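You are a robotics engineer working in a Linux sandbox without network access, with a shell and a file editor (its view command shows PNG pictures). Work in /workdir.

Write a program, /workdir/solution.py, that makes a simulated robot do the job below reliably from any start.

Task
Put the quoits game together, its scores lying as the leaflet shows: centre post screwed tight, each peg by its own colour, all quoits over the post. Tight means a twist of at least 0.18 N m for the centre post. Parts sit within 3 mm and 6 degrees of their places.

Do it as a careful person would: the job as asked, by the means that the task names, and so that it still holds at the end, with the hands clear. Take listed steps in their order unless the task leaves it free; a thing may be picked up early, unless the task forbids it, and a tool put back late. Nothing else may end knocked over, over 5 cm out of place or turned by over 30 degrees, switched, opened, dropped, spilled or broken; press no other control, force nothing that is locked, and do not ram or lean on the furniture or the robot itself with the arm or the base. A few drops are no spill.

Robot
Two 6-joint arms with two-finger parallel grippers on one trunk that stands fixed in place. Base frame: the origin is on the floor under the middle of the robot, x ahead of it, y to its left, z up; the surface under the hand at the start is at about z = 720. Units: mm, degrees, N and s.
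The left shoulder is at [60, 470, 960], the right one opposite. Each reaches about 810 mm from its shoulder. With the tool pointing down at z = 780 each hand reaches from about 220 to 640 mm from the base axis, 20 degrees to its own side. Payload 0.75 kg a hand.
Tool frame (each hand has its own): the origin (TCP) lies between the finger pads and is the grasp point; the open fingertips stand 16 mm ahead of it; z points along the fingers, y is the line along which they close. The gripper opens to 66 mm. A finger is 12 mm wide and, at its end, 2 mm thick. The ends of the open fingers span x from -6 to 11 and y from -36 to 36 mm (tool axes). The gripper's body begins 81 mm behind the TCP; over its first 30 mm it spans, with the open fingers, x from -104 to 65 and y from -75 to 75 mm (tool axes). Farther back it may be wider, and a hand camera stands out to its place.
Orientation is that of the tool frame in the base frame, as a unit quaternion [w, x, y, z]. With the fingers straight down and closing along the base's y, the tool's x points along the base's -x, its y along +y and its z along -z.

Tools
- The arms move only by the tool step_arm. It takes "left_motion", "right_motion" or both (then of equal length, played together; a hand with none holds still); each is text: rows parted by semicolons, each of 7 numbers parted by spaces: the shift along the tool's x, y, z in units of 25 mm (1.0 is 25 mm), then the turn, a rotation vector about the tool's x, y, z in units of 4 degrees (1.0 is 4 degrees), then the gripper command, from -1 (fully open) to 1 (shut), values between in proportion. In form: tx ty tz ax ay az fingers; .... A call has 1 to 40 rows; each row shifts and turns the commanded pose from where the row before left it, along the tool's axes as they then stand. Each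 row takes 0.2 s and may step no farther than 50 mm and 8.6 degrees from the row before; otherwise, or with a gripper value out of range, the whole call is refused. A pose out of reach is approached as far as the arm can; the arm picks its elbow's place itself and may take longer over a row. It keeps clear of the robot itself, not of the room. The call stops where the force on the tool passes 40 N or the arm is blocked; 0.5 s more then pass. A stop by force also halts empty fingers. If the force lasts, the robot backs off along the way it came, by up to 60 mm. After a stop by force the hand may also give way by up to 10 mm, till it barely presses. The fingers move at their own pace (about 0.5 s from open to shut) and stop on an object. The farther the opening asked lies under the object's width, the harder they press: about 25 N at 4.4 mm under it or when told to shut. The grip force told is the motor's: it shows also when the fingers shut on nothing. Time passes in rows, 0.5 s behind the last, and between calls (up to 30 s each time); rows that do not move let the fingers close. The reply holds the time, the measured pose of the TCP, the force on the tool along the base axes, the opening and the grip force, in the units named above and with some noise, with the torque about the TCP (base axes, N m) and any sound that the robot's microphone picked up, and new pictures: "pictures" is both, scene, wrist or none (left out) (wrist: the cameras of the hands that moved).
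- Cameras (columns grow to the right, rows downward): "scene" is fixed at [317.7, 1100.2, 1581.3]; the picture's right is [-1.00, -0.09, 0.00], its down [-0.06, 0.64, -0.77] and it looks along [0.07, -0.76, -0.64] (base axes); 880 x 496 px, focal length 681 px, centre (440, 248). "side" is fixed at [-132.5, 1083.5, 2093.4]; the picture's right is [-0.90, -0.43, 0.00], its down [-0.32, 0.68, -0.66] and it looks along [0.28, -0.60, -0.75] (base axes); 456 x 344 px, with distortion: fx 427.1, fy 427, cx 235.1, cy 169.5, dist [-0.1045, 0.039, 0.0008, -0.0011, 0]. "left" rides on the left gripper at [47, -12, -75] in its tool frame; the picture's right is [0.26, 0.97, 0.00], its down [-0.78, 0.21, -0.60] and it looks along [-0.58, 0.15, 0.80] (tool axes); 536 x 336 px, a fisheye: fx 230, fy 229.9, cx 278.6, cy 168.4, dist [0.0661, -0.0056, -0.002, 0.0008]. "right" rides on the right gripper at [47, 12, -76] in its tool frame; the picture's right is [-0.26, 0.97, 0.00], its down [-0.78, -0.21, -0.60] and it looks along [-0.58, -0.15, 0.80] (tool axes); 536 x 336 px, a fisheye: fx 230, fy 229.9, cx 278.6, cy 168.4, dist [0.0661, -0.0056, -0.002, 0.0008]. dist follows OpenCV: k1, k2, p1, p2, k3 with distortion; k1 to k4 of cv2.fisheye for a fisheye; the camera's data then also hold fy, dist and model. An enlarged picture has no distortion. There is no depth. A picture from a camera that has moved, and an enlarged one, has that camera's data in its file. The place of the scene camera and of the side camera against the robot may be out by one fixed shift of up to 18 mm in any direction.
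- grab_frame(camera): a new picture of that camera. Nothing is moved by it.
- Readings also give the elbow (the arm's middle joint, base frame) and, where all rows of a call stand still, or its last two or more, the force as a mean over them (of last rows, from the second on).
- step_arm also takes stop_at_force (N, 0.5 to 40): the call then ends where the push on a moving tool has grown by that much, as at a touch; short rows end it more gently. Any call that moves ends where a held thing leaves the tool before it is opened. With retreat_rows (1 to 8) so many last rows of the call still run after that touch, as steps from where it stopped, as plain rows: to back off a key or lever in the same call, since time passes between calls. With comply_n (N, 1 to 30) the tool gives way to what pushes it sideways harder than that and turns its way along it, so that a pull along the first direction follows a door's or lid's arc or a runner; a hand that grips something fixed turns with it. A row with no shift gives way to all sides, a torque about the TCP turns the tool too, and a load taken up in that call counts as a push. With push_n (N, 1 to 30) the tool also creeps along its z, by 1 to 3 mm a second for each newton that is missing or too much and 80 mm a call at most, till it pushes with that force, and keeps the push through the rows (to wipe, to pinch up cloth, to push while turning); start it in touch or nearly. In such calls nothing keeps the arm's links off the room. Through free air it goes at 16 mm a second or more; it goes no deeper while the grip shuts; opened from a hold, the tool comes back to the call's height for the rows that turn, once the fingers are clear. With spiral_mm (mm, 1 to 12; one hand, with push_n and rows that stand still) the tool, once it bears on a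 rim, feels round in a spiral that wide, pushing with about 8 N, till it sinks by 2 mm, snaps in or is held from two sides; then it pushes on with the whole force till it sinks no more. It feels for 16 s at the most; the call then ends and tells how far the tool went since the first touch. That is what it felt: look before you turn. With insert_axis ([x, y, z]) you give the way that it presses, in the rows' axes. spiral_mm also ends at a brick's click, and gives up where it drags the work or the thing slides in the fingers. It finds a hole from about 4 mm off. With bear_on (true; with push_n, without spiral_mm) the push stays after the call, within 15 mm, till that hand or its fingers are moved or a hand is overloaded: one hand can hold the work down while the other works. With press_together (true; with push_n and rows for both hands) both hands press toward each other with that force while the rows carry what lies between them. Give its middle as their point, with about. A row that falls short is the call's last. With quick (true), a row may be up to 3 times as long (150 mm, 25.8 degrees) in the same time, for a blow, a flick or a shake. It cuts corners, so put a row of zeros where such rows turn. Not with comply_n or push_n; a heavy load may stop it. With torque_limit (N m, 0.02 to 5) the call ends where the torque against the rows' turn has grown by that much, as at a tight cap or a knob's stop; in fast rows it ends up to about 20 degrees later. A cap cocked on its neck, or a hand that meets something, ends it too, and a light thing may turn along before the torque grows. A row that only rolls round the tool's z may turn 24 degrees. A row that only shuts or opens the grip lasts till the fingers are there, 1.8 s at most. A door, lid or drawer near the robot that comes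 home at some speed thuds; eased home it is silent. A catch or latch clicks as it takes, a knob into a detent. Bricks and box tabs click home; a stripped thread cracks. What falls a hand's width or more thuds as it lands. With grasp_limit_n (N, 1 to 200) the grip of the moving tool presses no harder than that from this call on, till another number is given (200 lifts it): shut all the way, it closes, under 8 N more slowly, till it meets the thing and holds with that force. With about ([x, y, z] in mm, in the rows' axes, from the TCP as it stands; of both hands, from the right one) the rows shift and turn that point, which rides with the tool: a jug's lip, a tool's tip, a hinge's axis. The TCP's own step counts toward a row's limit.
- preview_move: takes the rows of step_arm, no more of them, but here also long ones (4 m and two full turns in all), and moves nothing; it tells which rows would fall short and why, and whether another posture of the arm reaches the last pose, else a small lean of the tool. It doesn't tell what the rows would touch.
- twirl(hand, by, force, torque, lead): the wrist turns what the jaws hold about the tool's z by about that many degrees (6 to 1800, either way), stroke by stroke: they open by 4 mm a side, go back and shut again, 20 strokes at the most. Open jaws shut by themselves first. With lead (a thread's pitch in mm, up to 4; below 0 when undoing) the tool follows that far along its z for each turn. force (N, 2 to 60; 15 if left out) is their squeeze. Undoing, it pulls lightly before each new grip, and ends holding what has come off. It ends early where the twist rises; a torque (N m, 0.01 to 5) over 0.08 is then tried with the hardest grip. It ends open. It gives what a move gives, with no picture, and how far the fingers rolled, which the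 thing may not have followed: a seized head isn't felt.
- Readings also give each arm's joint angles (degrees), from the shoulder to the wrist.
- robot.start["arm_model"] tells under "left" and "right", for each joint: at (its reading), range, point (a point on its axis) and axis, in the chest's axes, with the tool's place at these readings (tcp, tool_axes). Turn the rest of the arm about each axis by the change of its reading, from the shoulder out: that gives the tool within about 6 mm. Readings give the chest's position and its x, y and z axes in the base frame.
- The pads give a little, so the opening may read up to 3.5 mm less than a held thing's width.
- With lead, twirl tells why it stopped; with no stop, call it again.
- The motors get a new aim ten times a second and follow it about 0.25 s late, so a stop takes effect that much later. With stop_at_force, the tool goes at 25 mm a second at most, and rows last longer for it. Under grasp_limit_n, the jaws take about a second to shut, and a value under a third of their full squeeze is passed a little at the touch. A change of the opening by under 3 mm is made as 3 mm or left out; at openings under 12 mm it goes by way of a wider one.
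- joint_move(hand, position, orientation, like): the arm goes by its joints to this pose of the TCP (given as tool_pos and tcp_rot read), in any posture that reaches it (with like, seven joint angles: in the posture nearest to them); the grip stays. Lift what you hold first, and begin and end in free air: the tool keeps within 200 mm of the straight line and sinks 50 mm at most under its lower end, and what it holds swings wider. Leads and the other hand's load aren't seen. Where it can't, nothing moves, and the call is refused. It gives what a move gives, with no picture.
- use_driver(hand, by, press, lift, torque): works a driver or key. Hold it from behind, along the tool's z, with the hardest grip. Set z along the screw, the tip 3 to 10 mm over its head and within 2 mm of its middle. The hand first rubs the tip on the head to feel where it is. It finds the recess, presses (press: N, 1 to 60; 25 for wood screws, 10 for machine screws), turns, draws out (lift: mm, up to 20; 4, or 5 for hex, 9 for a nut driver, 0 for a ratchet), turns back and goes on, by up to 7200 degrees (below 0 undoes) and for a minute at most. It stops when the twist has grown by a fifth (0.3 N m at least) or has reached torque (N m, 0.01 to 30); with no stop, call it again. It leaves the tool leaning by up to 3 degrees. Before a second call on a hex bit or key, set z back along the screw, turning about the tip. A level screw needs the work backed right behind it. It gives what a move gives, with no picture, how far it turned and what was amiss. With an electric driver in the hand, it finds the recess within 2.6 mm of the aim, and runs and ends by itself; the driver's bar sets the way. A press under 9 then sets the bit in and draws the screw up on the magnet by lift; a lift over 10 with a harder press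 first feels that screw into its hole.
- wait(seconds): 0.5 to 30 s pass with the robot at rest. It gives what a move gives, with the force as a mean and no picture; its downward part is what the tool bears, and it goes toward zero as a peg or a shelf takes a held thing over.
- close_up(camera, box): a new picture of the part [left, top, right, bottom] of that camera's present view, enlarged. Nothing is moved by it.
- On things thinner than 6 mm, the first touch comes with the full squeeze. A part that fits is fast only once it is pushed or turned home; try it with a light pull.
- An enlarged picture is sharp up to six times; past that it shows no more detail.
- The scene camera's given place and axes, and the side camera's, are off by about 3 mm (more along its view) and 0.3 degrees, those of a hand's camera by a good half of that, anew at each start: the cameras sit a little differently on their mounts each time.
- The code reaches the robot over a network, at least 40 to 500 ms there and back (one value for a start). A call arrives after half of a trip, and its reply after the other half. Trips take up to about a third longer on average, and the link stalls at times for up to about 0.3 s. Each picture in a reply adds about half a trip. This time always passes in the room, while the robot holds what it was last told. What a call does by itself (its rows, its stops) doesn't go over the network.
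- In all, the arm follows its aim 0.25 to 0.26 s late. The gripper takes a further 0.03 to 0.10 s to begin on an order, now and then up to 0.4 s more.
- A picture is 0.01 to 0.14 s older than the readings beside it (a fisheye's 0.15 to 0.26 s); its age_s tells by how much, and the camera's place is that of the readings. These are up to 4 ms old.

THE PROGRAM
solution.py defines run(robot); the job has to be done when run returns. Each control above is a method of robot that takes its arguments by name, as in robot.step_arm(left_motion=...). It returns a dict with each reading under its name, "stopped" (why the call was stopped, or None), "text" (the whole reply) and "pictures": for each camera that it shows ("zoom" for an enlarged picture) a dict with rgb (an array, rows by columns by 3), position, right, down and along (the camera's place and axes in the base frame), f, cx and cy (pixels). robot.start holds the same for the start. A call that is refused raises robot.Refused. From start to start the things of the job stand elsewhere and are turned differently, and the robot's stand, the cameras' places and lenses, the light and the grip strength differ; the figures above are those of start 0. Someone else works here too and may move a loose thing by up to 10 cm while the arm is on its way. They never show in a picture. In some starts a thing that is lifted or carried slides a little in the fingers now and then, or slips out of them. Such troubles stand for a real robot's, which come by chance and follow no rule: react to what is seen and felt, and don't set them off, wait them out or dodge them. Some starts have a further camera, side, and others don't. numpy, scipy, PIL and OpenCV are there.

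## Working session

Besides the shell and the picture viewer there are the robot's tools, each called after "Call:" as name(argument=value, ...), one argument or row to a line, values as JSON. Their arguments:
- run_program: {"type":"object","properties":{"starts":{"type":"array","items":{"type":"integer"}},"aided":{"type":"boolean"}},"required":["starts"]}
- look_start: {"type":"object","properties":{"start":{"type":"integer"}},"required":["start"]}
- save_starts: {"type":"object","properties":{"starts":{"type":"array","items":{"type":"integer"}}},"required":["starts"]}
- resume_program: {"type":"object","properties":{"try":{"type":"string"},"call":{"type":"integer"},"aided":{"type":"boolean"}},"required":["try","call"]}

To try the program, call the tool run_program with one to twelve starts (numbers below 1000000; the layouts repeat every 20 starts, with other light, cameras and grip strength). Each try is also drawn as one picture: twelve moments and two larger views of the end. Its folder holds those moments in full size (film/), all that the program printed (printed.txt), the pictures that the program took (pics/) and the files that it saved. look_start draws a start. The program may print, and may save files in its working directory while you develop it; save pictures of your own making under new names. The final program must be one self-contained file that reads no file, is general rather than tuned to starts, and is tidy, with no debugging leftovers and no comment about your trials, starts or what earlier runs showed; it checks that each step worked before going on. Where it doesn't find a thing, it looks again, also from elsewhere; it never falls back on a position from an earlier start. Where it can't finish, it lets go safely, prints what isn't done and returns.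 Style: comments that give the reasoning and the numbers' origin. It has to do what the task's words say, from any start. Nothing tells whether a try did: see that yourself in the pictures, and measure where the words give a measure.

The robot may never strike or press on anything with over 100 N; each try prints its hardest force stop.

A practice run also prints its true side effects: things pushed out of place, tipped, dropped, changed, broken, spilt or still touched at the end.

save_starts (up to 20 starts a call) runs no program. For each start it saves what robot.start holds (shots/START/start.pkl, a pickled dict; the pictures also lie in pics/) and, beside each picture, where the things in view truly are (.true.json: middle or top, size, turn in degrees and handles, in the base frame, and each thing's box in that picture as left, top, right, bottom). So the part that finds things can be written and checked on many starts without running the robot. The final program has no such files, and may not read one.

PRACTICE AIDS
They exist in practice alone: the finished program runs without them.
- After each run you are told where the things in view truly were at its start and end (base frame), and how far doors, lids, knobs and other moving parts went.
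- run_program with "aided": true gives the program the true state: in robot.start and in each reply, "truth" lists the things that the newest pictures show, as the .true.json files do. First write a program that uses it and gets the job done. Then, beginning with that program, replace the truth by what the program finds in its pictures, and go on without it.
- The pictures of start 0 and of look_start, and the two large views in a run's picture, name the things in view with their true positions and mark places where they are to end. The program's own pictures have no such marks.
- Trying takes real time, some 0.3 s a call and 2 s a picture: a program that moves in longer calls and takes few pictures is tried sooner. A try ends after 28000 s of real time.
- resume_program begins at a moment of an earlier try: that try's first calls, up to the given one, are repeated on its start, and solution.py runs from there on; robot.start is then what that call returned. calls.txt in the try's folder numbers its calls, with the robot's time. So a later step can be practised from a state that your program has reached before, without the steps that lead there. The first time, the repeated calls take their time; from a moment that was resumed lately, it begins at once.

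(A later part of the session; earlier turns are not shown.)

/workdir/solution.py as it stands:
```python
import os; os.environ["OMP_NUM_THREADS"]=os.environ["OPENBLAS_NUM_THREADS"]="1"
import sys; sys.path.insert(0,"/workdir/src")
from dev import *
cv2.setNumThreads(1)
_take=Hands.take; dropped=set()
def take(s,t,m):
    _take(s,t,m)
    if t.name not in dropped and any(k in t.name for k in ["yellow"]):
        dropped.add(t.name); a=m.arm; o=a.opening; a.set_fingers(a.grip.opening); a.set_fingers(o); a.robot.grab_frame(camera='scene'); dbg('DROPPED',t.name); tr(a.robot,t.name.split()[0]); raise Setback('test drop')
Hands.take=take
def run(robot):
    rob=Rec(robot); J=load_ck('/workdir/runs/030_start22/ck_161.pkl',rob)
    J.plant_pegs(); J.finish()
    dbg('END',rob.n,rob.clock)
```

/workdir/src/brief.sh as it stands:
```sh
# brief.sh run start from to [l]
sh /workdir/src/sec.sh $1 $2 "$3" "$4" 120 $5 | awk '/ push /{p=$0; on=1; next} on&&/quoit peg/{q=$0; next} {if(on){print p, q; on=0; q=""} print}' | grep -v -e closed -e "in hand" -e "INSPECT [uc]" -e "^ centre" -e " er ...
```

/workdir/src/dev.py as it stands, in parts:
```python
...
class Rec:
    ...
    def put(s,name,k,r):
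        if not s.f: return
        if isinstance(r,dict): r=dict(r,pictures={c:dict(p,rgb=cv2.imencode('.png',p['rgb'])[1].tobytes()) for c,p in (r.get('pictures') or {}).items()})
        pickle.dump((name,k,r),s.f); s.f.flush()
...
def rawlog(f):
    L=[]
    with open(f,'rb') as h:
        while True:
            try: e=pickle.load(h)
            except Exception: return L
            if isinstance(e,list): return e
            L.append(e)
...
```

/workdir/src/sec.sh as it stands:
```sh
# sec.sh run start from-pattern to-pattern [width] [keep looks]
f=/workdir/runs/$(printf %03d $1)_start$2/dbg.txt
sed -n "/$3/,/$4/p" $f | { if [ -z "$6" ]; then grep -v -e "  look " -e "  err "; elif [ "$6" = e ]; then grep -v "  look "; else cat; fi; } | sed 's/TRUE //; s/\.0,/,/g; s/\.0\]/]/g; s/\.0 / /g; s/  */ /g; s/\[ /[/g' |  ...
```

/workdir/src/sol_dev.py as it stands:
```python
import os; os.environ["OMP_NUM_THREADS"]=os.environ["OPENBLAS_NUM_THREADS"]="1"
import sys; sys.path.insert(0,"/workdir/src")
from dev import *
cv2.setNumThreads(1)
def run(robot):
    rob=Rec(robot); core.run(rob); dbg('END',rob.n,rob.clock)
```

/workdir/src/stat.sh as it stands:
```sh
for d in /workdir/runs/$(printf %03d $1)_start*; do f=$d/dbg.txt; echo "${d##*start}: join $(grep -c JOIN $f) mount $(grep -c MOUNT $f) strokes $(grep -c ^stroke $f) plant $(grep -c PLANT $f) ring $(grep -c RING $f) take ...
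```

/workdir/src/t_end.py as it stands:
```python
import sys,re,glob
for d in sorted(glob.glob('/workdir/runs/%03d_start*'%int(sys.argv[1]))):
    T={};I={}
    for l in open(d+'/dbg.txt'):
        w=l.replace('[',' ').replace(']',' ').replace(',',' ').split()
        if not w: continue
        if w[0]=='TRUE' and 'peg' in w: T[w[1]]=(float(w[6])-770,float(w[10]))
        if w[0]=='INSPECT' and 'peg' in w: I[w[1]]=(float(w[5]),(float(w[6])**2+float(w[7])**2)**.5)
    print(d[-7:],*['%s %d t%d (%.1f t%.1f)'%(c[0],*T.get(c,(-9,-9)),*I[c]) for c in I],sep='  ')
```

```bash
cd /workdir; cp src/sol_dev.py solution.py; sed -n 1,30p parts/p1_geometry.py; grep -n "dbg(\|# dev" parts/*.py | cut -c1-120
```

```text
import collections
import contextlib
import functools
import itertools

import cv2
import numpy as np
from scipy.spatial import ConvexHull
from scipy.spatial.transform import Rotation

# ---------------------------------------------------------------------------------------------
# Poses and arm kinematics. Poses are 4 x 4 matrices, lengths are mm and angles degrees.
# ---------------------------------------------------------------------------------------------

UP = np.array([0.0, 0.0, 1.0])


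def rot(vector):
    return cv2.Rodrigues(np.radians(np.asarray(vector, float)))[0]


def rotvec(R):
    """Rotation vector of R. The short formula loses its axis near a half turn."""
    v = np.array([R[2, 1] - R[1, 2], R[0, 2] - R[2, 0], R[1, 0] - R[0, 1]]) / 2
    sine, cosine = np.linalg.norm(v), (np.trace(R) - 1) / 2
    if cosine < -0.9:
        return Rotation.from_matrix(R).as_rotvec(degrees=True)
    return np.degrees(v * (np.arctan2(sine, cosine) / sine if sine > 1e-9 else 1.0))


parts/p4_world.py:358:        dbg("ENDS", same.in_view, same.quality, turned_round.in_view, turned_round.quality)
parts/p5_arm.py:275:            dbg("     push", force, offset, self.reply[self.hand + "_contact_force"], self.width)
parts/p5_arm.py:276:            dbg("PEGS", self)
parts/p7_hands.py:52:        dbg("leaflet", world.fit_leaflet(views), world.leaflet.pose[:3, 3], heading(world.leaflet.p
parts/p7_hands.py:82:                dbg("SEEK", thing.name, turn)
parts/p7_hands.py:86:                dbg("SWEEP for", thing.name, arm.hand)
parts/p7_hands.py:109:        dbg("closed", arm.width, arm.reply[arm.hand + "_grip_force"], arm.reply["stopped"])
parts/p7_hands.py:127:        dbg("TAKE", thing.name, arm.hand, grip.cost, untwist(grip.tool), arm.joints(goal()))
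parts/p7_hands.py:130:        arm.error(goal(), PAD)  # dev
parts/p7_hands.py:136:        before = thing.local  # dev
parts/p7_hands.py:140:        dbg("in hand", untwist(thing.local @ inv(before)), arm.width)
parts/p7_hands.py:168:        dbg("   at", untwist(inv(place()) @ thing.pose), arm.reply[arm.hand + "_contact_force"], a
parts/p7_hands.py:179:        dbg("SET DOWN", thing.name, spot[:3, 3])
parts/p7_hands.py:194:        dbg("DRAW IN", arm.joints(hook))
parts/p7_hands.py:273:        dbg("PLANT", tilt)
parts/p7_hands.py:314:                    dbg("LOST", arm.held.name, arm.width)
parts/p8_job.py:39:            dbg("site", moving, planner.site[:3, 3], heading(planner.site[:, 0]))
parts/p8_job.py:52:            dbg("JOIN")
parts/p8_job.py:87:            dbg("MOUNT")
parts/p8_job.py:159:            dbg("stroke" if pace > 2 else "  wind", self.turned, stopped and stopped[:60], arm.reply
parts/p8_job.py:173:            dbg("TWIST", self.twists[-1])
parts/p8_job.py:203:        dbg("TAMP", arm.hand, untwist(move.grip.tool))
parts/p8_job.py:205:        dbg("   top", untwist(inv(seat) @ peg.local), peg.misses)
parts/p8_job.py:222:        dbg("RING")
parts/p8_job.py:248:            dbg("INSPECT", part.name, untwist(off), part.seen in views, part.misses)
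parts/p8_job.py:253:        dbg("TRUTH", self, "peg", "post")
parts/p8_job.py:261:                dbg("STEP", part.name, self)
parts/p8_job.py:265:                dbg("seated", part.name, untwist(inv(self.seats.get(part, np.eye(4))) @ part.local),
parts/p8_job.py:267:                dbg("SETBACK", why)
```

Call:
run_program(
  starts=[21,23,24,27,29,30,31,32,34,35,38,39],
  aided=true,
)

```text
start 21: the program ran to its end; ended at 1097 s after 527 calls; force stops 0; side effects: none; picture: runs/032_start21/film.png
truly, at the start (base frame, mm): lower cross bar middle [373.0, 15.0, 739.0], turned -63.0 degrees; upper cross bar middle [534.0, -21.0, 732.0], turned -87.0 degrees; red quoit peg middle [462.0, 355.0, 772.0], turned -87.0 degrees; blue quoit peg middle [457.0, 459.0, 772.0], turned -87.0 degrees; green quoit peg middle [465.0, 303.0, 772.0], turned -87.0 degrees; yellow quoit peg middle [460.0, 407.0, 772.0], turned -87.0 degrees; rope quoit middle [354.0, -358.0, 727.0], turned -113.0 degrees; rope quoit middle [478.0, -234.0, 727.0], turned 104.0 degrees; rope quoit middle [656.0, -194.0, 727.0], turned 22.0 degrees; centre post middle [299.0, 205.0, 733.0], turned -168.0 degrees; leaflet middle [721.0, 145.0, 853.0], turned -86.0 degrees
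truly, at the end (base frame, mm): lower cross bar middle [367.0, 66.0, 739.0], turned -47.0 degrees; upper cross bar middle [367.0, 66.0, 732.0], turned 44.0 degrees; red quoit peg middle [286.0, 153.0, 770.0], turned 16.0 degrees; blue quoit peg middle [447.0, -20.0, 770.0], turned -60.0 degrees; green quoit peg middle [452.0, 148.0, 770.0], turned -33.0 degrees; yellow quoit peg middle [282.0, -16.0, 770.0], turned -59.0 degrees; rope quoit middle [366.0, 65.0, 751.0], turned -173.0 degrees; rope quoit middle [365.0, 66.0, 765.0], turned -168.0 degrees; rope quoit middle [367.0, 68.0, 779.0], turned 50.0 degrees; centre post middle [367.0, 66.0, 795.0], turned 61.0 degrees
upper bar: the left arm stopped: stopped in row 6 (left hand): the held thing left the tool; the commanded pose is now the measured one
The game is put together.
The post took a twist of about 0.28 N m.

start 23: the program ran to its end; ended at 1301 s after 583 calls; force stops 0; side effects: none; picture: runs/032_start23/film.png
truly, at the start (base frame, mm): lower cross bar middle [519.0, 17.0, 739.0], turned 9.0 degrees; upper cross bar middle [552.0, -201.0, 732.0], turned -2.0 degrees; red quoit peg middle [531.0, 310.0, 772.0], turned -89.0 degrees; blue quoit peg middle [529.0, 414.0, 772.0], turned -89.0 degrees; green quoit peg middle [532.0, 258.0, 772.0], turned -89.0 degrees; yellow quoit peg middle [530.0, 362.0, 772.0], turned -89.0 degrees; rope quoit middle [324.0, -359.0, 727.0], turned 163.0 degrees; rope quoit middle [504.0, -323.0, 727.0], turned 147.0 degrees; rope quoit middle [692.0, -387.0, 727.0], turned -97.0 degrees; centre post middle [384.0, 137.0, 733.0], turned 51.0 degrees
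truly, at the end (base frame, mm): lower cross bar middle [350.0, 85.0, 739.0], turned -49.0 degrees; upper cross bar middle [350.0, 85.0, 732.0], turned 42.0 degrees; red quoit peg middle [273.0, 174.0, 770.0], turned 29.0 degrees; blue quoit peg middle [427.0, -5.0, 770.0], turned -34.0 degrees; green quoit peg middle [439.0, 163.0, 770.0], turned 179.0 degrees; yellow quoit peg middle [262.0, 7.0, 770.0], turned 131.0 degrees; rope quoit middle [350.0, 84.0, 751.0], turned 85.0 degrees; rope quoit middle [350.0, 84.0, 765.0], turned -113.0 degrees; rope quoit middle [351.0, 83.0, 779.0], turned -56.0 degrees; centre post middle [350.0, 85.0, 795.0], turned -101.0 degrees
The game is put together.
The post took a twist of about 0.30 N m.

start 24: the program ran to its end; ended at 1749 s after 830 calls; force stops 1, the hardest at 40 N; side effects: qt ring2 on the floor; picture: runs/032_start24/film.png
truly, at the start (base frame, mm): lower cross bar middle [347.0, 73.0, 739.0], turned -169.0 degrees; upper cross bar middle [354.0, -65.0, 732.0], turned 8.0 degrees; red quoit peg middle [350.0, 436.0, 772.0], turned -83.0 degrees; blue quoit peg middle [338.0, 539.0, 772.0], turned -83.0 degrees; green quoit peg middle [356.0, 384.0, 772.0], turned -83.0 degrees; yellow quoit peg middle [344.0, 487.0, 772.0], turned -83.0 degrees; rope quoit middle [225.0, -282.0, 727.0], turned -31.0 degrees; rope quoit middle [352.0, -216.0, 727.0], turned -42.0 degrees; rope quoit middle [651.0, -110.0, 727.0], turned -34.0 degrees; centre post middle [267.0, 270.0, 733.0], turned -44.0 degrees; leaflet middle [626.0, 228.0, 853.0], turned -84.0 degrees
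truly, at the end (base frame, mm): lower cross bar middle [348.0, 118.0, 739.0], turned 129.0 degrees; upper cross bar middle [348.0, 118.0, 732.0], turned -140.0 degrees; red quoit peg middle [422.0, 26.0, 770.0], turned -148.0 degrees; blue quoit peg middle [273.0, 210.0, 770.0], turned -119.0 degrees; green quoit peg middle [257.0, 42.0, 770.0], turned 139.0 degrees; yellow quoit peg middle [438.0, 194.0, 770.0], turned -28.0 degrees; rope quoit middle [347.0, 119.0, 751.0], turned -140.0 degrees; rope quoit middle [347.0, 118.0, 765.0], turned 72.0 degrees; rope quoit middle [271.0, -569.0, 7.0], turned 42.0 degrees; centre post middle [348.0, 118.0, 795.0], turned -89.0 degrees
quoit 1: the quoit 1 is nowhere to be seen
Not in place: quoit 1.
The post took a twist of about 0.30 N m.

start 27: the program ran to its end; ended at 252 s after 104 calls; force stops 0; side effects: none; picture: runs/032_start27/film.png
truly, at the start (base frame, mm): lower cross bar middle [322.0, 168.0, 739.0], turned -7.0 degrees; upper cross bar middle [372.0, -4.0, 732.0], turned 47.0 degrees; red quoit peg middle [436.0, 339.0, 772.0], turned -87.0 degrees; blue quoit peg middle [430.0, 443.0, 772.0], turned -87.0 degrees; green quoit peg middle [438.0, 287.0, 772.0], turned -87.0 degrees; yellow quoit peg middle [433.0, 391.0, 772.0], turned -87.0 degrees; rope quoit middle [254.0, -284.0, 727.0], turned 118.0 degrees; rope quoit middle [410.0, -262.0, 727.0], turned -109.0 degrees; rope quoit middle [697.0, -221.0, 727.0], turned 17.0 degrees; centre post middle [220.0, 328.0, 733.0], turned 85.0 degrees; leaflet middle [655.0, 144.0, 853.0], turned -89.0 degrees
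truly, at the end (base frame, mm): lower cross bar middle [346.0, 58.0, 739.0], turned 135.0 degrees; upper cross bar middle [346.0, 59.0, 732.0], turned -135.0 degrees; red quoit peg middle [436.0, 339.0, 772.0], turned -87.0 degrees; blue quoit peg middle [430.0, 443.0, 772.0], turned -87.0 degrees; green quoit peg middle [438.0, 287.0, 772.0], turned -87.0 degrees; yellow quoit peg middle [433.0, 391.0, 772.0], turned -87.0 degrees; rope quoit middle [254.0, -284.0, 727.0], turned 118.0 degrees; rope quoit middle [410.0, -262.0, 727.0], turned -109.0 degrees; rope quoit middle [697.0, -221.0, 727.0], turned 17.0 degrees; centre post middle [220.0, 328.0, 733.0], turned 85.0 degrees
upper bar: the upper bar is not where it was
centre post: no clear way for the left arm
Not in place: red peg, blue peg, green peg, yellow peg, centre post, quoit 1, quoit 2, quoit 3.

start 29: the program ran to its end; ended at 1325 s after 632 calls; force stops 0; side effects: none; picture: runs/032_start29/film.png
truly, at the start (base frame, mm): lower cross bar middle [426.0, -50.0, 739.0], turned -57.0 degrees; upper cross bar middle [602.0, -104.0, 732.0], turned -89.0 degrees; red quoit peg middle [587.0, 251.0, 772.0], turned -96.0 degrees; blue quoit peg middle [597.0, 354.0, 772.0], turned -96.0 degrees; green quoit peg middle [583.0, 199.0, 772.0], turned -96.0 degrees; yellow quoit peg middle [592.0, 302.0, 772.0], turned -96.0 degrees; rope quoit middle [360.0, -385.0, 727.0], turned 141.0 degrees; rope quoit middle [379.0, -243.0, 727.0], turned -81.0 degrees; rope quoit middle [570.0, -350.0, 727.0], turned 105.0 degrees; centre post middle [454.0, 154.0, 733.0], turned -36.0 degrees
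truly, at the end (base frame, mm): lower cross bar middle [394.0, 227.0, 739.0], turned 42.0 degrees; upper cross bar middle [395.0, 227.0, 732.0], turned 132.0 degrees; red quoit peg middle [306.0, 148.0, 770.0], turned -145.0 degrees; blue quoit peg middle [482.0, 306.0, 770.0], turned -114.0 degrees; green quoit peg middle [316.0, 314.0, 770.0], turned 175.0 degrees; yellow quoit peg middle [474.0, 139.0, 770.0], turned 156.0 degrees; rope quoit middle [394.0, 227.0, 751.0], turned 152.0 degrees; rope quoit middle [396.0, 226.0, 765.0], turned -39.0 degrees; rope quoit middle [393.0, 228.0, 779.0], turned 132.0 degrees; centre post middle [394.0, 227.0, 795.0], turned 110.0 degrees
upper bar: the target has got out of reach
The game is put together.
The post took a twist of about 0.30 N m.

start 30: the program ran to its end; ended at 1372 s after 605 calls; force stops 0; side effects: none; picture: runs/032_start30/film.png
truly, at the start (base frame, mm): lower cross bar middle [337.0, 77.0, 739.0], turned 88.0 degrees; upper cross bar middle [553.0, -8.0, 732.0], turned -105.0 degrees; red quoit peg middle [537.0, 264.0, 772.0], turned -92.0 degrees; blue quoit peg middle [541.0, 368.0, 772.0], turned -92.0 degrees; green quoit peg middle [535.0, 212.0, 772.0], turned -92.0 degrees; yellow quoit peg middle [539.0, 316.0, 772.0], turned -92.0 degrees; rope quoit middle [377.0, -179.0, 727.0], turned -176.0 degrees; rope quoit middle [361.0, -329.0, 727.0], turned -59.0 degrees; rope quoit middle [523.0, -261.0, 727.0], turned 87.0 degrees; centre post middle [437.0, 181.0, 733.0], turned 144.0 degrees; ant moat middle [462.0, 923.0, 731.0], turned -92.0 degrees; nectar bowl middle [542.0, 1030.0, 735.0], turned -92.0 degrees
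truly, at the end (base frame, mm): lower cross bar middle [349.0, 104.0, 739.0], turned 134.0 degrees; upper cross bar middle [349.0, 103.0, 732.0], turned -136.0 degrees; red quoit peg middle [431.0, 20.0, 771.0], turned -139.0 degrees; blue quoit peg middle [266.0, 188.0, 770.0], turned 17.0 degrees; green quoit peg middle [264.0, 21.0, 770.0], turned 154.0 degrees; yellow quoit peg middle [433.0, 186.0, 770.0], turned 162.0 degrees; rope quoit middle [347.0, 102.0, 765.0], turned -86.0 degrees; rope quoit middle [348.0, 104.0, 751.0], turned -119.0 degrees; rope quoit middle [349.0, 104.0, 779.0], turned 176.0 degrees; centre post middle [349.0, 104.0, 795.0], turned 100.0 degrees
quoit 2: the quoit 2 is not where it was
quoit 3: the quoit 3 is not where it was
The game is put together.
The post took a twist of about 0.30 N m.

start 31: the program ran to its end; ended at 1066 s after 548 calls; force stops 0; side effects: none; picture: runs/032_start31/film.png
truly, at the start (base frame, mm): lower cross bar middle [436.0, -31.0, 739.0], turned -93.0 degrees; upper cross bar middle [320.0, 60.0, 732.0], turned 106.0 degrees; red quoit peg middle [559.0, 231.0, 772.0], turned -97.0 degrees; blue quoit peg middle [572.0, 334.0, 772.0], turned -97.0 degrees; green quoit peg middle [553.0, 179.0, 772.0], turned -97.0 degrees; yellow quoit peg middle [565.0, 283.0, 772.0], turned -97.0 degrees; rope quoit middle [298.0, -301.0, 727.0], turned -98.0 degrees; rope quoit middle [441.0, -379.0, 727.0], turned -49.0 degrees; rope quoit middle [552.0, -96.0, 727.0], turned -15.0 degrees; centre post middle [352.0, 264.0, 733.0], turned -53.0 degrees
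truly, at the end (base frame, mm): lower cross bar middle [370.0, 96.0, 739.0], turned 44.0 degrees; upper cross bar middle [370.0, 97.0, 732.0], turned 134.0 degrees; red quoit peg middle [284.0, 15.0, 770.0], turned -158.0 degrees; blue quoit peg middle [454.0, 178.0, 770.0], turned -128.0 degrees; green quoit peg middle [288.0, 182.0, 770.0], turned 157.0 degrees; yellow quoit peg middle [451.0, 12.0, 770.0], turned -158.0 degrees; rope quoit middle [367.0, 95.0, 751.0], turned 35.0 degrees; rope quoit middle [370.0, 96.0, 765.0], turned 67.0 degrees; rope quoit middle [371.0, 95.0, 779.0], turned -16.0 degrees; centre post middle [370.0, 96.0, 795.0], turned -68.0 degrees
quoit 3: the quoit 3 is not where it was
The game is put together.
The post took a twist of about 0.36 N m.

start 32: the program ran to its end; ended at 1192 s after 550 calls; force stops 0; side effects: none; picture: runs/032_start32/film.png
truly, at the start (base frame, mm): lower cross bar middle [447.0, 28.0, 739.0], turned -84.0 degrees; upper cross bar middle [507.0, -174.0, 732.0], turned 5.0 degrees; red quoit peg middle [490.0, 323.0, 772.0], turned -85.0 degrees; blue quoit peg middle [482.0, 427.0, 772.0], turned -85.0 degrees; green quoit peg middle [494.0, 272.0, 772.0], turned -85.0 degrees; yellow quoit peg middle [486.0, 375.0, 772.0], turned -85.0 degrees; rope quoit middle [355.0, -401.0, 727.0], turned 86.0 degrees; rope quoit middle [506.0, -289.0, 727.0], turned -72.0 degrees; rope quoit middle [699.0, -355.0, 727.0], turned -119.0 degrees; centre post middle [340.0, 274.0, 733.0], turned 94.0 degrees
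truly, at the end (base frame, mm): lower cross bar middle [348.0, 82.0, 739.0], turned -50.0 degrees; upper cross bar middle [348.0, 82.0, 732.0], turned 41.0 degrees; red quoit peg middle [273.0, 172.0, 770.0], turned 14.0 degrees; blue quoit peg middle [424.0, -9.0, 770.0], turned -122.0 degrees; green quoit peg middle [437.0, 159.0, 770.0], turned -179.0 degrees; yellow quoit peg middle [259.0, 6.0, 770.0], turned 135.0 degrees; rope quoit middle [349.0, 82.0, 751.0], turned -130.0 degrees; rope quoit middle [350.0, 80.0, 765.0], turned 29.0 degrees; rope quoit middle [347.0, 82.0, 779.0], turned -65.0 degrees; centre post middle [348.0, 82.0, 795.0], turned 115.0 degrees
The game is put together.
The post took a twist of about 0.38 N m.

start 34: the program ran to its end; ended at 985 s after 502 calls; force stops 1, the hardest at 40 N; side effects: none; picture: runs/032_start34/film.png
truly, at the start (base frame, mm): lower cross bar middle [310.0, 72.0, 739.0], turned -132.0 degrees; upper cross bar middle [400.0, -109.0, 732.0], turned -177.0 degrees; red quoit peg middle [431.0, 327.0, 772.0], turned -90.0 degrees; blue quoit peg middle [432.0, 431.0, 772.0], turned -90.0 degrees; green quoit peg middle [431.0, 275.0, 772.0], turned -90.0 degrees; yellow quoit peg middle [432.0, 379.0, 772.0], turned -90.0 degrees; rope quoit middle [230.0, -339.0, 727.0], turned -148.0 degrees; rope quoit middle [360.0, -223.0, 727.0], turned 179.0 degrees; rope quoit middle [493.0, -222.0, 727.0], turned 160.0 degrees; centre post middle [273.0, 370.0, 733.0], turned 109.0 degrees; leaflet middle [597.0, 183.0, 853.0], turned -93.0 degrees
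truly, at the end (base frame, mm): lower cross bar middle [323.0, 87.0, 739.0], turned -43.0 degrees; upper cross bar middle [323.0, 87.0, 732.0], turned 47.0 degrees; red quoit peg middle [237.0, 168.0, 770.0], turned 31.0 degrees; blue quoit peg middle [409.0, 6.0, 770.0], turned 33.0 degrees; green quoit peg middle [404.0, 173.0, 770.0], turned -12.0 degrees; yellow quoit peg middle [242.0, 1.0, 770.0], turned -59.0 degrees; rope quoit middle [323.0, 88.0, 751.0], turned 95.0 degrees; rope quoit middle [324.0, 85.0, 765.0], turned 105.0 degrees; rope quoit middle [323.0, 87.0, 779.0], turned -123.0 degrees; centre post middle [323.0, 87.0, 795.0], turned 62.0 degrees
The game is put together.
The post took a twist of about 0.31 N m.

start 35: the program ran to its end; ended at 1319 s after 589 calls; force stops 0; side effects: none; picture: runs/032_start35/film.png
truly, at the start (base frame, mm): lower cross bar middle [546.0, -23.0, 739.0], turned 88.0 degrees; upper cross bar middle [459.0, -223.0, 732.0], turned -177.0 degrees; red quoit peg middle [510.0, 234.0, 772.0], turned -89.0 degrees; blue quoit peg middle [508.0, 338.0, 772.0], turned -89.0 degrees; green quoit peg middle [511.0, 182.0, 772.0], turned -89.0 degrees; yellow quoit peg middle [509.0, 286.0, 772.0], turned -89.0 degrees; rope quoit middle [325.0, -463.0, 727.0], turned 33.0 degrees; rope quoit middle [336.0, -326.0, 727.0], turned -77.0 degrees; rope quoit middle [488.0, -370.0, 727.0], turned 106.0 degrees; centre post middle [379.0, 98.0, 733.0], turned -138.0 degrees
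truly, at the end (base frame, mm): lower cross bar middle [382.0, 67.0, 739.0], turned 1.0 degrees; upper cross bar middle [382.0, 66.0, 732.0], turned 91.0 degrees; red quoit peg middle [264.0, 66.0, 770.0], turned -142.0 degrees; blue quoit peg middle [500.0, 68.0, 770.0], turned -31.0 degrees; green quoit peg middle [380.0, 184.0, 770.0], turned -13.0 degrees; yellow quoit peg middle [383.0, -52.0, 770.0], turned 148.0 degrees; rope quoit middle [382.0, 66.0, 751.0], turned -26.0 degrees; rope quoit middle [383.0, 66.0, 765.0], turned 42.0 degrees; rope quoit middle [383.0, 66.0, 779.0], turned -135.0 degrees; centre post middle [382.0, 67.0, 795.0], turned -53.0 degrees
quoit 1: the quoit 1 has shifted in the fingers
quoit 1: the lower bar is not where it was
The game is put together.
The post took a twist of about 0.29 N m.

start 38: the program ran to its end; ended at 1096 s after 541 calls; force stops 0; side effects: none; picture: runs/032_start38/film.png
truly, at the start (base frame, mm): lower cross bar middle [449.0, 293.0, 739.0], turned -81.0 degrees; upper cross bar middle [575.0, -49.0, 732.0], turned 90.0 degrees; red quoit peg middle [539.0, 342.0, 772.0], turned -90.0 degrees; blue quoit peg middle [539.0, 446.0, 772.0], turned -90.0 degrees; green quoit peg middle [539.0, 290.0, 772.0], turned -90.0 degrees; yellow quoit peg middle [539.0, 394.0, 772.0], turned -90.0 degrees; rope quoit middle [391.0, -344.0, 727.0], turned 36.0 degrees; rope quoit middle [393.0, -40.0, 727.0], turned 94.0 degrees; rope quoit middle [658.0, -282.0, 727.0], turned -71.0 degrees; centre post middle [342.0, 284.0, 733.0], turned -57.0 degrees
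truly, at the end (base frame, mm): lower cross bar middle [379.0, 115.0, 739.0], turned -44.0 degrees; upper cross bar middle [379.0, 115.0, 732.0], turned 46.0 degrees; red quoit peg middle [294.0, 197.0, 770.0], turned -134.0 degrees; blue quoit peg middle [463.0, 33.0, 770.0], turned -121.0 degrees; green quoit peg middle [460.0, 201.0, 770.0], turned -178.0 degrees; yellow quoit peg middle [297.0, 30.0, 770.0], turned 134.0 degrees; rope quoit middle [378.0, 116.0, 751.0], turned 171.0 degrees; rope quoit middle [378.0, 116.0, 765.0], turned 124.0 degrees; rope quoit middle [381.0, 115.0, 779.0], turned -40.0 degrees; centre post middle [379.0, 115.0, 795.0], turned -161.0 degrees
upper bar: the upper bar is not where it was
quoit 2: the quoit 2 is not where it was
quoit 2: the lower bar is not where it was
quoit 1: the quoit 1 is not where it was
quoit 3: the lower bar is not where it was
The game is put together.
The post took a twist of about 0.29 N m.

start 39: the program ran to its end; ended at 1100 s after 570 calls; force stops 0; side effects: none; picture: runs/032_start39/film.png
truly, at the start (base frame, mm): lower cross bar middle [334.0, 7.0, 739.0], turned 80.0 degrees; upper cross bar middle [566.0, -75.0, 732.0], turned 128.0 degrees; red quoit peg middle [534.0, 199.0, 772.0], turned -92.0 degrees; blue quoit peg middle [537.0, 303.0, 772.0], turned -92.0 degrees; green quoit peg middle [532.0, 147.0, 772.0], turned -92.0 degrees; yellow quoit peg middle [535.0, 251.0, 772.0], turned -92.0 degrees; rope quoit middle [307.0, -387.0, 727.0], turned 36.0 degrees; rope quoit middle [492.0, -312.0, 727.0], turned -134.0 degrees; rope quoit middle [687.0, -326.0, 727.0], turned 97.0 degrees; centre post middle [313.0, 253.0, 733.0], turned -51.0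 degrees
truly, at the end (base frame, mm): lower cross bar middle [352.0, 86.0, 739.0], turned 134.0 degrees; upper cross bar middle [352.0, 86.0, 732.0], turned -136.0 degrees; red quoit peg middle [433.0, 1.0, 770.0], turned -3.0 degrees; blue quoit peg middle [271.0, 172.0, 770.0], turned 28.0 degrees; green quoit peg middle [266.0, 5.0, 770.0], turned -46.0 degrees; yellow quoit peg middle [437.0, 168.0, 770.0], turned -17.0 degrees; rope quoit middle [351.0, 88.0, 751.0], turned -161.0 degrees; rope quoit middle [351.0, 84.0, 765.0], turned -166.0 degrees; rope quoit middle [351.0, 85.0, 779.0], turned 141.0 degrees; centre post middle [352.0, 86.0, 795.0], turned 50.0 degrees; ant moat middle [456.0, 858.0, 731.0], turned -92.0 degrees
The game is put together.
The post took a twist of about 0.35 N m.
```

```bash
cd /workdir; python3 src/t_end.py 32 | sed 's/([^)]*)//g'; sh src/stat.sh 32 | grep join | cut -c1-70; sh src/brief.sh 32 24 "STEP quoit 1" END | head -24; cat src/t_stops.py | head -20; python3 src/t_stops.py 32
```

```text
start21  r 0 t0   b 0 t0   g 0 t1   y 0 t0 
start23  r 0 t0   b 0 t0   g 0 t0   y 0 t1 
start24  r 0 t0   b 0 t0   g 0 t0   y 0 t0 
start27
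start29  r 0 t0   b 0 t0   g 0 t0   y 0 t0 
start30  r 1 t2   b 0 t0   g 0 t0   y 0 t0 
start31  r 0 t0   b 0 t1   g 0 t0   y 0 t0 
start32  r 0 t0   b 0 t1   g 0 t0   y 0 t1 
start34  r 0 t0   b 0 t0   g 0 t0   y 0 t0 
start35  r 0 t0   b 0 t0   g 0 t1   y 0 t0 
start38  r 0 t0   b 0 t0   g 0 t0   y 0 t0 
start39  r 0 t0   b 0 t0   g 0 t0   y 0 t0 
21: join 2 mount 1 strokes 6 plant 4 ring 3 takes 12 errs 195 gates 0 
23: join 1 mount 1 strokes 6 plant 4 ring 3 takes 13 errs 214 gates 1 
24: join 3 mount 1 strokes 6 plant 4 ring 2 takes 11 errs 217 gates 0 
27: join 1 mount 0 strokes 0 plant 0 ring 0 takes 4 errs 29 gates 0 st
29: join 1 mount 1 strokes 6 plant 4 ring 3 takes 16 errs 232 gates 1 
30: join 1 mount 1 strokes 6 plant 4 ring 3 takes 15 errs 235 gates 1 
31: join 1 mount 1 strokes 6 plant 4 ring 3 takes 14 errs 198 gates 0 
32: join 3 mount 1 strokes 6 plant 4 ring 3 takes 11 errs 214 gates 0 
34: join 2 mount 1 strokes 6 plant 4 ring 3 takes 11 errs 185 gates 0 
35: join 2 mount 1 strokes 6 plant 4 ring 5 takes 13 errs 217 gates 0 
38: join 1 mount 1 strokes 6 plant 4 ring 5 takes 14 errs 200 gates 4 
39: join 3 mount 1 strokes 6 plant 4 ring 3 takes 13 errs 208 gates 0 
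STEP quoit 1 call 532 clock 1075.2
DRAW IN [31.45 65.98 49.36 0. 28.66 -0. ]
SEEK quoit 1 0
SEEK quoit 1 90
SEEK quoit 1 -90
SWEEP for quoit 1 right
SWEEP for quoit 1 left
SETBACK the quoit 1 is nowhere to be seen
STEP quoit 1 call 591 clock 1206.1
SEEK quoit 1 0
SEEK quoit 1 90
SEEK quoit 1 -90
SWEEP for quoit 1 right
SWEEP for quoit 1 left
SWEEP for quoit 1 right
SWEEP for quoit 1 left
SETBACK the quoit 1 is nowhere to be seen
STEP quoit 1 call 673 clock 1388.7
SWEEP for quoit 1 right
SWEEP for quoit 1 left
SETBACK the quoit 1 is nowhere to be seen
STEP quoit 1 call 711 clock 1474.5
SWEEP for quoit 1 right
SWEEP for quoit 1 left
import sys,glob; sys.path.insert(0,'/workdir/src')
from dev import *
for d in sorted(glob.glob('/workdir/runs/%03d_start*'%int(sys.argv[1]))):
    for n,(name,k,r) in enumerate(rawlog(d+'/log.pkl')):
        if isinstance(r,tuple): print(d[-7:],n,'REFUSED',r[1][:90])
        elif r.get('stopped') or 'thud' in r.get('text',''): print(d[-7:],n,(r.get('stopped') or '')[8:75],'THUD'*('thud' in r.get('text','')))
start21 56 in row 6 (left hand): the held thing left the tool; the commanded p 
start24 517 in row 1 (right hand): the force on the tool passed its limit at 40 
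start24 779  THUD
start34 456 in row 1 (right hand): the force on the tool passed its limit at 40 
```

```bash
cd /workdir; sh src/brief.sh 32 27 "STEP centre" END l | head -12
```

```text
STEP centre post call 103 clock 237.8
SETBACK no clear way for the left arm
STEP centre post call 104 clock 251.6
SETBACK no clear way for the left arm
STEP centre post call 104 clock 251.6
SETBACK no clear way for the left arm
STEP centre post call 104 clock 251.6
SETBACK no clear way for the left arm
STEP centre post call 104 clock 251.6
SETBACK no clear way for the left arm
STEP centre post call 104 clock 251.6
SETBACK no clear way for the left arm
```

```bash
cd /workdir; sh src/sec.sh 32 24 "STEP quoit 1 call 532" "SWEEP" 150 l | head -30; cat src/t_calls.py; python3 src/t_truth.py 2>&1 | head -3; cat src/t_truth.py
```

```text
STEP quoit 1 call 532 clock 1075.2
DRAW IN [31.45 65.98 49.36 0. 28.66 -0. ]
 look 535r q1:30/1.00
 look 537r q1:88/0.92
 err [0.96 -1.62 1.08] [-0.66 -0.48 0.22]
 err [-2.39 0.04 -2.76] [-0.21 0.5 0.03]
 err [-1.21 -0.08 -1.1 ] [0.1 0.2 0.09]
 look 540r q1:91/0.92
 err [-1.2 -0.65 -1.17] [0.19 0.19 0.07]
 look 546r q1:80/0.00!
SEEK quoit 1 0
 look 549r upp:39/0.52? red:27/0.93 q1:100/0.00!
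SEEK quoit 1 90
 look 551r low:97/0.82 upp:51/0.48! red:52/0.96 cen:32/0.94 q1:102/0.10!
SEEK quoit 1 -90
 look 553r q1:99/0.09!
SWEEP for quoit 1 right
import sys; sys.path.insert(0,'/workdir/src')
from dev import *
L=rawlog('/workdir/runs/%03d_start%s/log.pkl'%(int(sys.argv[1]),sys.argv[2])); st=L[0][2]; a,b=int(sys.argv[3]),int(sys.argv[4])
K={h:Kinematics(st['arm_model'][h],np.array(st['chest position'])) for h in('left','right')}; C={h:readT(st,h) for h in K}
f=lambda v,d=1:' '.join('%.*f'%(d,x) for x in v)
for n,(name,k,r) in enumerate(L):
    if name!='step_arm' or isinstance(r,tuple): continue
    for h in K:
        if h+'_motion' in k:
            rows=k[h+'_motion'].split(';')
            for row in rows: v=np.array(row.split(),float); C[h]=C[h]@twist(v[:6]*np.repeat([25,4],3))
            if r['stopped']: C[h]=readT(r,h)
            q=K[h].inverse(C[h]); m=K[h].inverse(readT(r,h))
            s=' | '.join('%s %s y%s t%s'%(u['name'][:3],f(u['centre'],0),u['yaw'],u['tilt']) for key in sys.argv[5:] for u in r.get('truth') or () if key in u['name'] and (key!='rope' or np.linalg.norm(u['centre']-C[h][:3,3])<150)).replace('.0','')
            if a<=n<=b: print(n,h[0],'n%d'%len(rows),'q',f(m),'lag',f(q-m),'F',f(r[h+'_contact_force'],0),'w',r[h+'_width'],(r['stopped'] or '')[:50],s)
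Traceback (most recent call last):
  File "/workdir/src/t_truth.py", line 3, in <module>
    L=rawlog(sys.argv[1]+'/log.pkl'); a,b=int(sys.argv[2]),int(sys.argv[3]); last=None
import sys; sys.path.insert(0,'/workdir/src')
from dev import *
L=rawlog(sys.argv[1]+'/log.pkl'); a,b=int(sys.argv[2]),int(sys.argv[3]); last=None
for n,(name,k,r) in enumerate(L):
    if a<=n<=b and isinstance(r,dict) and r.get('truth'):
        s=' | '.join('%s %s y%s t%s'%(u['name'][:6],u['centre'],u['yaw'],u['tilt']) for key in sys.argv[4:] for u in r['truth'] if key in u['name']).replace('.0','')
        if s!=last: print(n,name[:4],s)
        last=s
```

View /workdir/runs/032_start24/film.png

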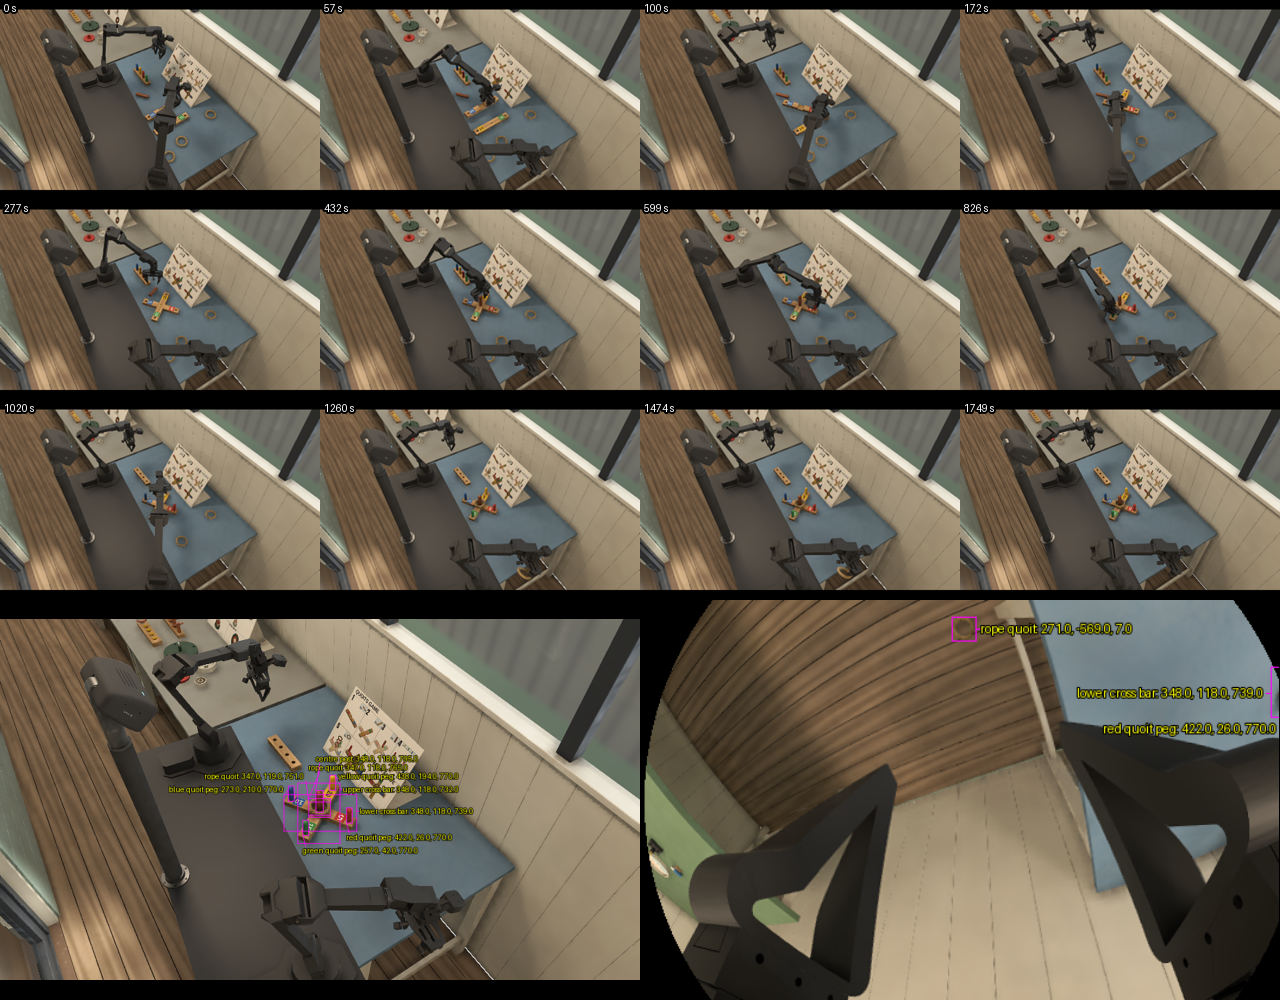

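```bash
cd /workdir; python3 src/t_calls.py 32 24 539 549 rope; python3 src/t_calls.py 32 24 515 519 rope; python3 src/t_truth.py runs/032_start24 540 553 rope | cut -c1-200; grep -l "DRAW IN" runs/028*/dbg.txt runs/032*/dbg.txt; python3 - <<'E'
import cv2,numpy as np
a=[cv2.resize(cv2.imread('/workdir/runs/032_start24/ov/%s.jpg'%n),None,fx=.66,fy=.66) for n in('540r','546r')]
cv2.imwrite('/workdir/v/di.png',np.hstack(a))
E
```

```text
539 r n13 q 32.2 63.0 49.8 -3.3 31.7 -1.2 lag -0.1 -0.3 0.2 -0.7 -0.5 0.4 F -2 -2 2 w 16.0  rop 651 -110 727 y-34 t0
541 r n6 q 32.2 66.0 49.4 -3.1 29.3 -1.7 lag -0.2 0.0 -0.5 -0.6 -0.3 0.5 F -7 -5 5 w 16.0  rop 651 -110 727 y-34 t0
542 r n4 q 32.4 65.8 48.6 -3.2 28.7 -1.7 lag -0.3 0.2 0.4 -0.4 0.3 0.4 F -1 -1 6 w 49.8  rop 651 -108 728 y-33 t1
543 r n15 q 32.4 50.5 81.2 -3.3 11.7 -1.5 lag -0.0 -1.7 1.1 -1.7 -0.8 1.3 F 7 6 -3 w 49.8  rop 584 -149 727 y-32 t1
544 r n4 q 32.4 50.4 81.6 -2.9 11.2 -2.0 lag -0.0 -1.6 0.7 -2.1 -0.3 1.8 F 5 4 -4 w 16.4  rop 572 -136 727 y-28 t1
545 r n9 q 32.4 42.1 82.8 -2.0 18.7 -3.0 lag -0.0 -1.7 0.2 -1.9 0.0 1.7 F 7 5 -4 w 16.2  rop 570 -137 791 y-28 t2
547 r n1 q 32.4 42.1 83.0 -2.0 19.0 -3.1 lag -0.0 -1.1 0.1 -1.8 -0.2 1.5 F 4 3 -2 w 16.2  rop 568 -137 790 y-28 t2
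548 r n9 q 32.4 31.3 67.0 -4.5 68.8 1.2 lag 0.1 -1.5 -0.9 -0.5 -0.1 0.6 F -0 0 -5 w 66.0  rop 527 -201 929 y-31 t22
515 r n6 q 52.9 35.5 109.7 -36.3 43.7 122.2 lag -0.4 1.0 -0.2 -0.7 -0.4 -0.2 F -2 -3 2 w 33.0  rop 352 -216 727 y-42 t0
517 r n4 q 53.0 35.3 109.5 -36.5 44.0 122.7 lag 0.0 0.0 0.0 0.0 0.0 0.0 F -1 -2 4 w 43.2 stopped in row 1 (right hand): the force on the to rop 353 -213 727 y-43 t0
518 r n7 q 52.6 29.3 110.0 -33.7 48.8 117.1 lag -0.2 -0.9 0.0 0.1 0.5 0.1 F 3 5 -5 w 42.8  rop 355 -217 766 y-41 t1
540 grab rope q [347, 119, 751] y-140 t0 | rope q [347, 118, 765] y72 t0 | rope q [651, -110, 727] y-34 t0
542 step rope q [347, 119, 751] y-140 t0 | rope q [347, 118, 765] y72 t0 | rope q [651, -108, 728] y-33 t1
543 step rope q [347, 119, 751] y-140 t0 | rope q [347, 118, 765] y72 t0 | rope q [584, -149, 727] y-32 t1
544 step rope q [347, 119, 751] y-140 t0 | rope q [347, 118, 765] y72 t0 | rope q [572, -136, 727] y-28 t1
545 step rope q [347, 119, 751] y-140 t0 | rope q [347, 118, 765] y72 t0 | rope q [570, -137, 791] y-28 t2
547 step rope q [347, 119, 751] y-140 t0 | rope q [347, 118, 765] y72 t0 | rope q [568, -137, 790] y-28 t2
548 step rope q [347, 119, 751] y-140 t0 | rope q [347, 118, 765] y72 t0 | rope q [527, -201, 929] y-31 t22
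550 step rope q [347, 119, 751] y-140 t0 | rope q [347, 118, 765] y72 t0 | rope q [556, -215, 946] y-1 t21
552 step rope q [347, 119, 751] y-140 t0 | rope q [347, 118, 765] y72 t0 | rope q [517, -160, 945] y-61 t21
runs/028_start4/dbg.txt
runs/032_start24/dbg.txt
```

View /workdir/v/di.png

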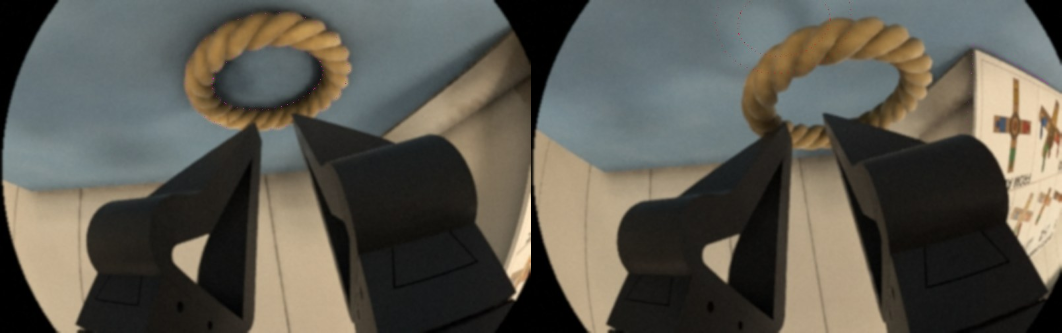

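```bash
cd /workdir; grep -A8 "DRAW IN" runs/028_start4/dbg.txt | grep -v err; n=$(grep -A12 "DRAW IN" runs/028_start4/dbg.txt | grep look | tail -1 | cut -c8-10); python3 src/t_calls.py 28 4 495 506 rope;  python3 - <<'E'
import sys; sys.path.insert(0,'/workdir/src')
from dev import *
L=rawlog('/workdir/runs/032_start24/log.pkl')
im=[cv2.imdecode(np.frombuffer(L[n][2]['pictures']['right']['rgb'],'u1'),1)[...,::-1] for n in (546,549,551)]
cv2.imwrite('/workdir/v/di2.png',np.hstack([cv2.resize(i[:230,130:410],None,fx=1.6,fy=1.6,interpolation=cv2.INTER_CUBIC) for i in im]))
for n in (542,543,544,545): print(L[n][2]['text'][:330].replace('\n',' | '))
E
sed -n '/^FINGER_AT/,$p' parts/p2_shapes.py
```

```text
DRAW IN [31.48 66.2  48.96 -0.   28.84  0.  ]
  look 493r
  look 495r q3:89/0.89
  look 498r q3:85/0.92
  look 504r q3:69/0.97
496 r n13 q 32.3 62.4 50.7 -3.2 31.0 -0.9 lag -0.0 1.7 -3.0 -1.5 1.5 0.3 F -3 -2 2 w 15.8  rop 651 -110 727 y-34 t0
497 r n13 q 32.3 63.0 50.2 -3.4 31.6 -0.8 lag -0.1 1.3 -2.8 -1.1 1.2 -0.1 F -10 -5 3 w 15.8  rop 651 -110 727 y-34 t0
499 r n6 q 32.3 66.1 49.3 -3.2 29.1 -1.3 lag -0.2 1.6 -3.1 -1.0 1.6 -0.1 F -11 -6 5 w 15.8  rop 651 -110 727 y-34 t0
500 r n4 q 32.2 66.0 48.3 -3.3 28.9 -1.5 lag -0.1 1.7 -2.1 -0.9 1.7 0.0 F -3 -2 7 w 46.0  rop 652 -109 729 y-35 t3
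501 r n15 q 32.3 51.0 80.3 -3.0 11.7 -1.7 lag -0.1 -0.4 -0.7 -2.5 0.9 1.4 F 7 6 -3 w 46.2  rop 587 -146 729 y-35 t3
502 r n4 q 32.3 51.0 80.8 -3.2 11.5 -1.9 lag -0.2 -0.5 -1.3 -2.3 1.2 1.6 F 4 2 -4 w 15.8  rop 587 -146 727 y-35 t0
503 r n9 q 32.3 43.3 81.5 -1.8 18.8 -4.1 lag -0.0 -0.5 -1.7 -2.6 1.7 2.2 F 6 4 -4 w 15.8  rop 587 -146 727 y-35 t0
505 r n1 q 32.2 43.2 81.5 -1.7 19.3 -3.9 lag 0.0 0.0 -2.0 -2.6 1.1 2.1 F -1 -0 -2 w 15.8  rop 587 -146 727 y-35 t0
506 r n9 q 34.2 46.9 61.0 -13.0 51.1 23.5 lag 0.4 1.7 -3.3 -1.1 1.9 0.3 F -6 -6 1 w 66.0  rop 587 -146 727 y-35 t0
clock: 1102.3 | left_tool_pos: [293.0, 538.1, 996.9] | left_tcp_rot: [0.021, 0.032, 0.999, 0.019] | left_contact_force: [-0.6, 0.4, -1.2] | left_mean force: [-0.89, 0.41, -0.2] | left_ft_torque: [0.0, -0.04, -0.05] | left_width: 66.0 | left_grip_force: 0.0 | left_joint angles: [-15.2, -22.6, 0.0, 124.8, -1.4, 74.9, -18.5] | left_elbow: [1.9, 454.
clock: 1105.9 | left_tool_pos: [293.0, 538.1, 996.9] | left_tcp_rot: [0.021, 0.032, 0.999, 0.019] | left_contact_force: [-1.1, 0.2, -0.3] | left_ft_torque: [-0.02, -0.07, -0.06] | left_width: 66.0 | left_grip_force: 0.1 | left_joint angles: [-15.2, -22.6, 0.0, 124.8, -1.4, 75.0, -18.5] | left_elbow: [1.9, 454.0, 1260.0] | right_tool_pos: [578.7, 
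clock: 1107.7 | left_tool_pos: [293.0, 538.1, 996.9] | left_tcp_rot: [0.021, 0.032, 0.999, 0.019] | left_contact_force: [-0.8, 0.8, -0.9] | left_mean force: [-0.89, 0.45, -0.14] | left_ft_torque: [-0.05, -0.03, -0.03] | left_width: 66.0 | left_grip_force: 0.0 | left_joint angles: [-15.2, -22.6, 0.0, 124.8, -1.4, 75.0, -18.5] | left_elbow: [1.9, 4
clock: 1110.2 | left_tool_pos: [293.0, 538.1, 996.9] | left_tcp_rot: [0.021, 0.032, 0.999, 0.019] | left_contact_force: [0.1, 1.0, -0.1] | left_ft_torque: [0.01, -0.06, -0.03] | left_width: 66.0 | left_grip_force: 0.2 | left_joint angles: [-15.2, -22.6, 0.0, 124.8, -1.4, 75.0, -18.5] | left_elbow: [1.9, 454.0, 1260.0] | right_tool_pos: [575.8, -1
FINGER_AT_TIP = np.array([-1.8, 7.8, 0.0, 2.8])
FINGER_SLOPES = np.array([-0.35, 0.21, 0.10, 0.41])


@functools.lru_cache(maxsize=None)
def gripper_shape(opening):
    """The gripper in its tool frame. Only the finger ends have edges: they locate the camera."""
    shape = Shape()
    for sign in (-1, 1):
        def corners(back):
            x0, x1, inner, outer = FINGER_AT_TIP + back * FINGER_SLOPES
            return np.array([(x, sign * (opening / 2 + y), FINGERTIP - back) for x in (x0, x1) for y in (inner, outer)])

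        tip, mid, out = corners(0), corners(30), np.array([0.0, sign, 0])
        facing = np.array([1.0, 0, -1])  # toward the camera
        shape.line(tip[3], corners(22)[3], facing, facing, (-1, -sign, 0), crease="darker", step=1.5)
        shape.line(tip[0], tip[2], facing, facing, out - UP, crease="darker", step=1.2)
        shape.line(tip[0], mid[0], facing, facing, out + (1, 0, 0), crease="darker", step=1.5)
        shape.solid(np.vstack([tip, corners(62)]), spacing=8)
        root = [(6, -46), (30, -46), (46, -66), (46, -81), (6, -81)]
        shape.solid([(x, sign * (opening / 2 + y), z) for x in (-24, 25) for y, z in root])
    shape.box((-38, 34), (-76, 76), (-115, -81), spacing=14)     # rails
    shape.box((30, 65), (-24, 24), (-90, -63), spacing=14)       # hand camera, on either side
    shape.box((-115, -38), (-24, 24), (-147, -88), spacing=20)   # bracket opposite the camera
    shape.box((-36, 36), (-36, 36), (-235, -115), spacing=24)    # wrist
    return shape.done()
```

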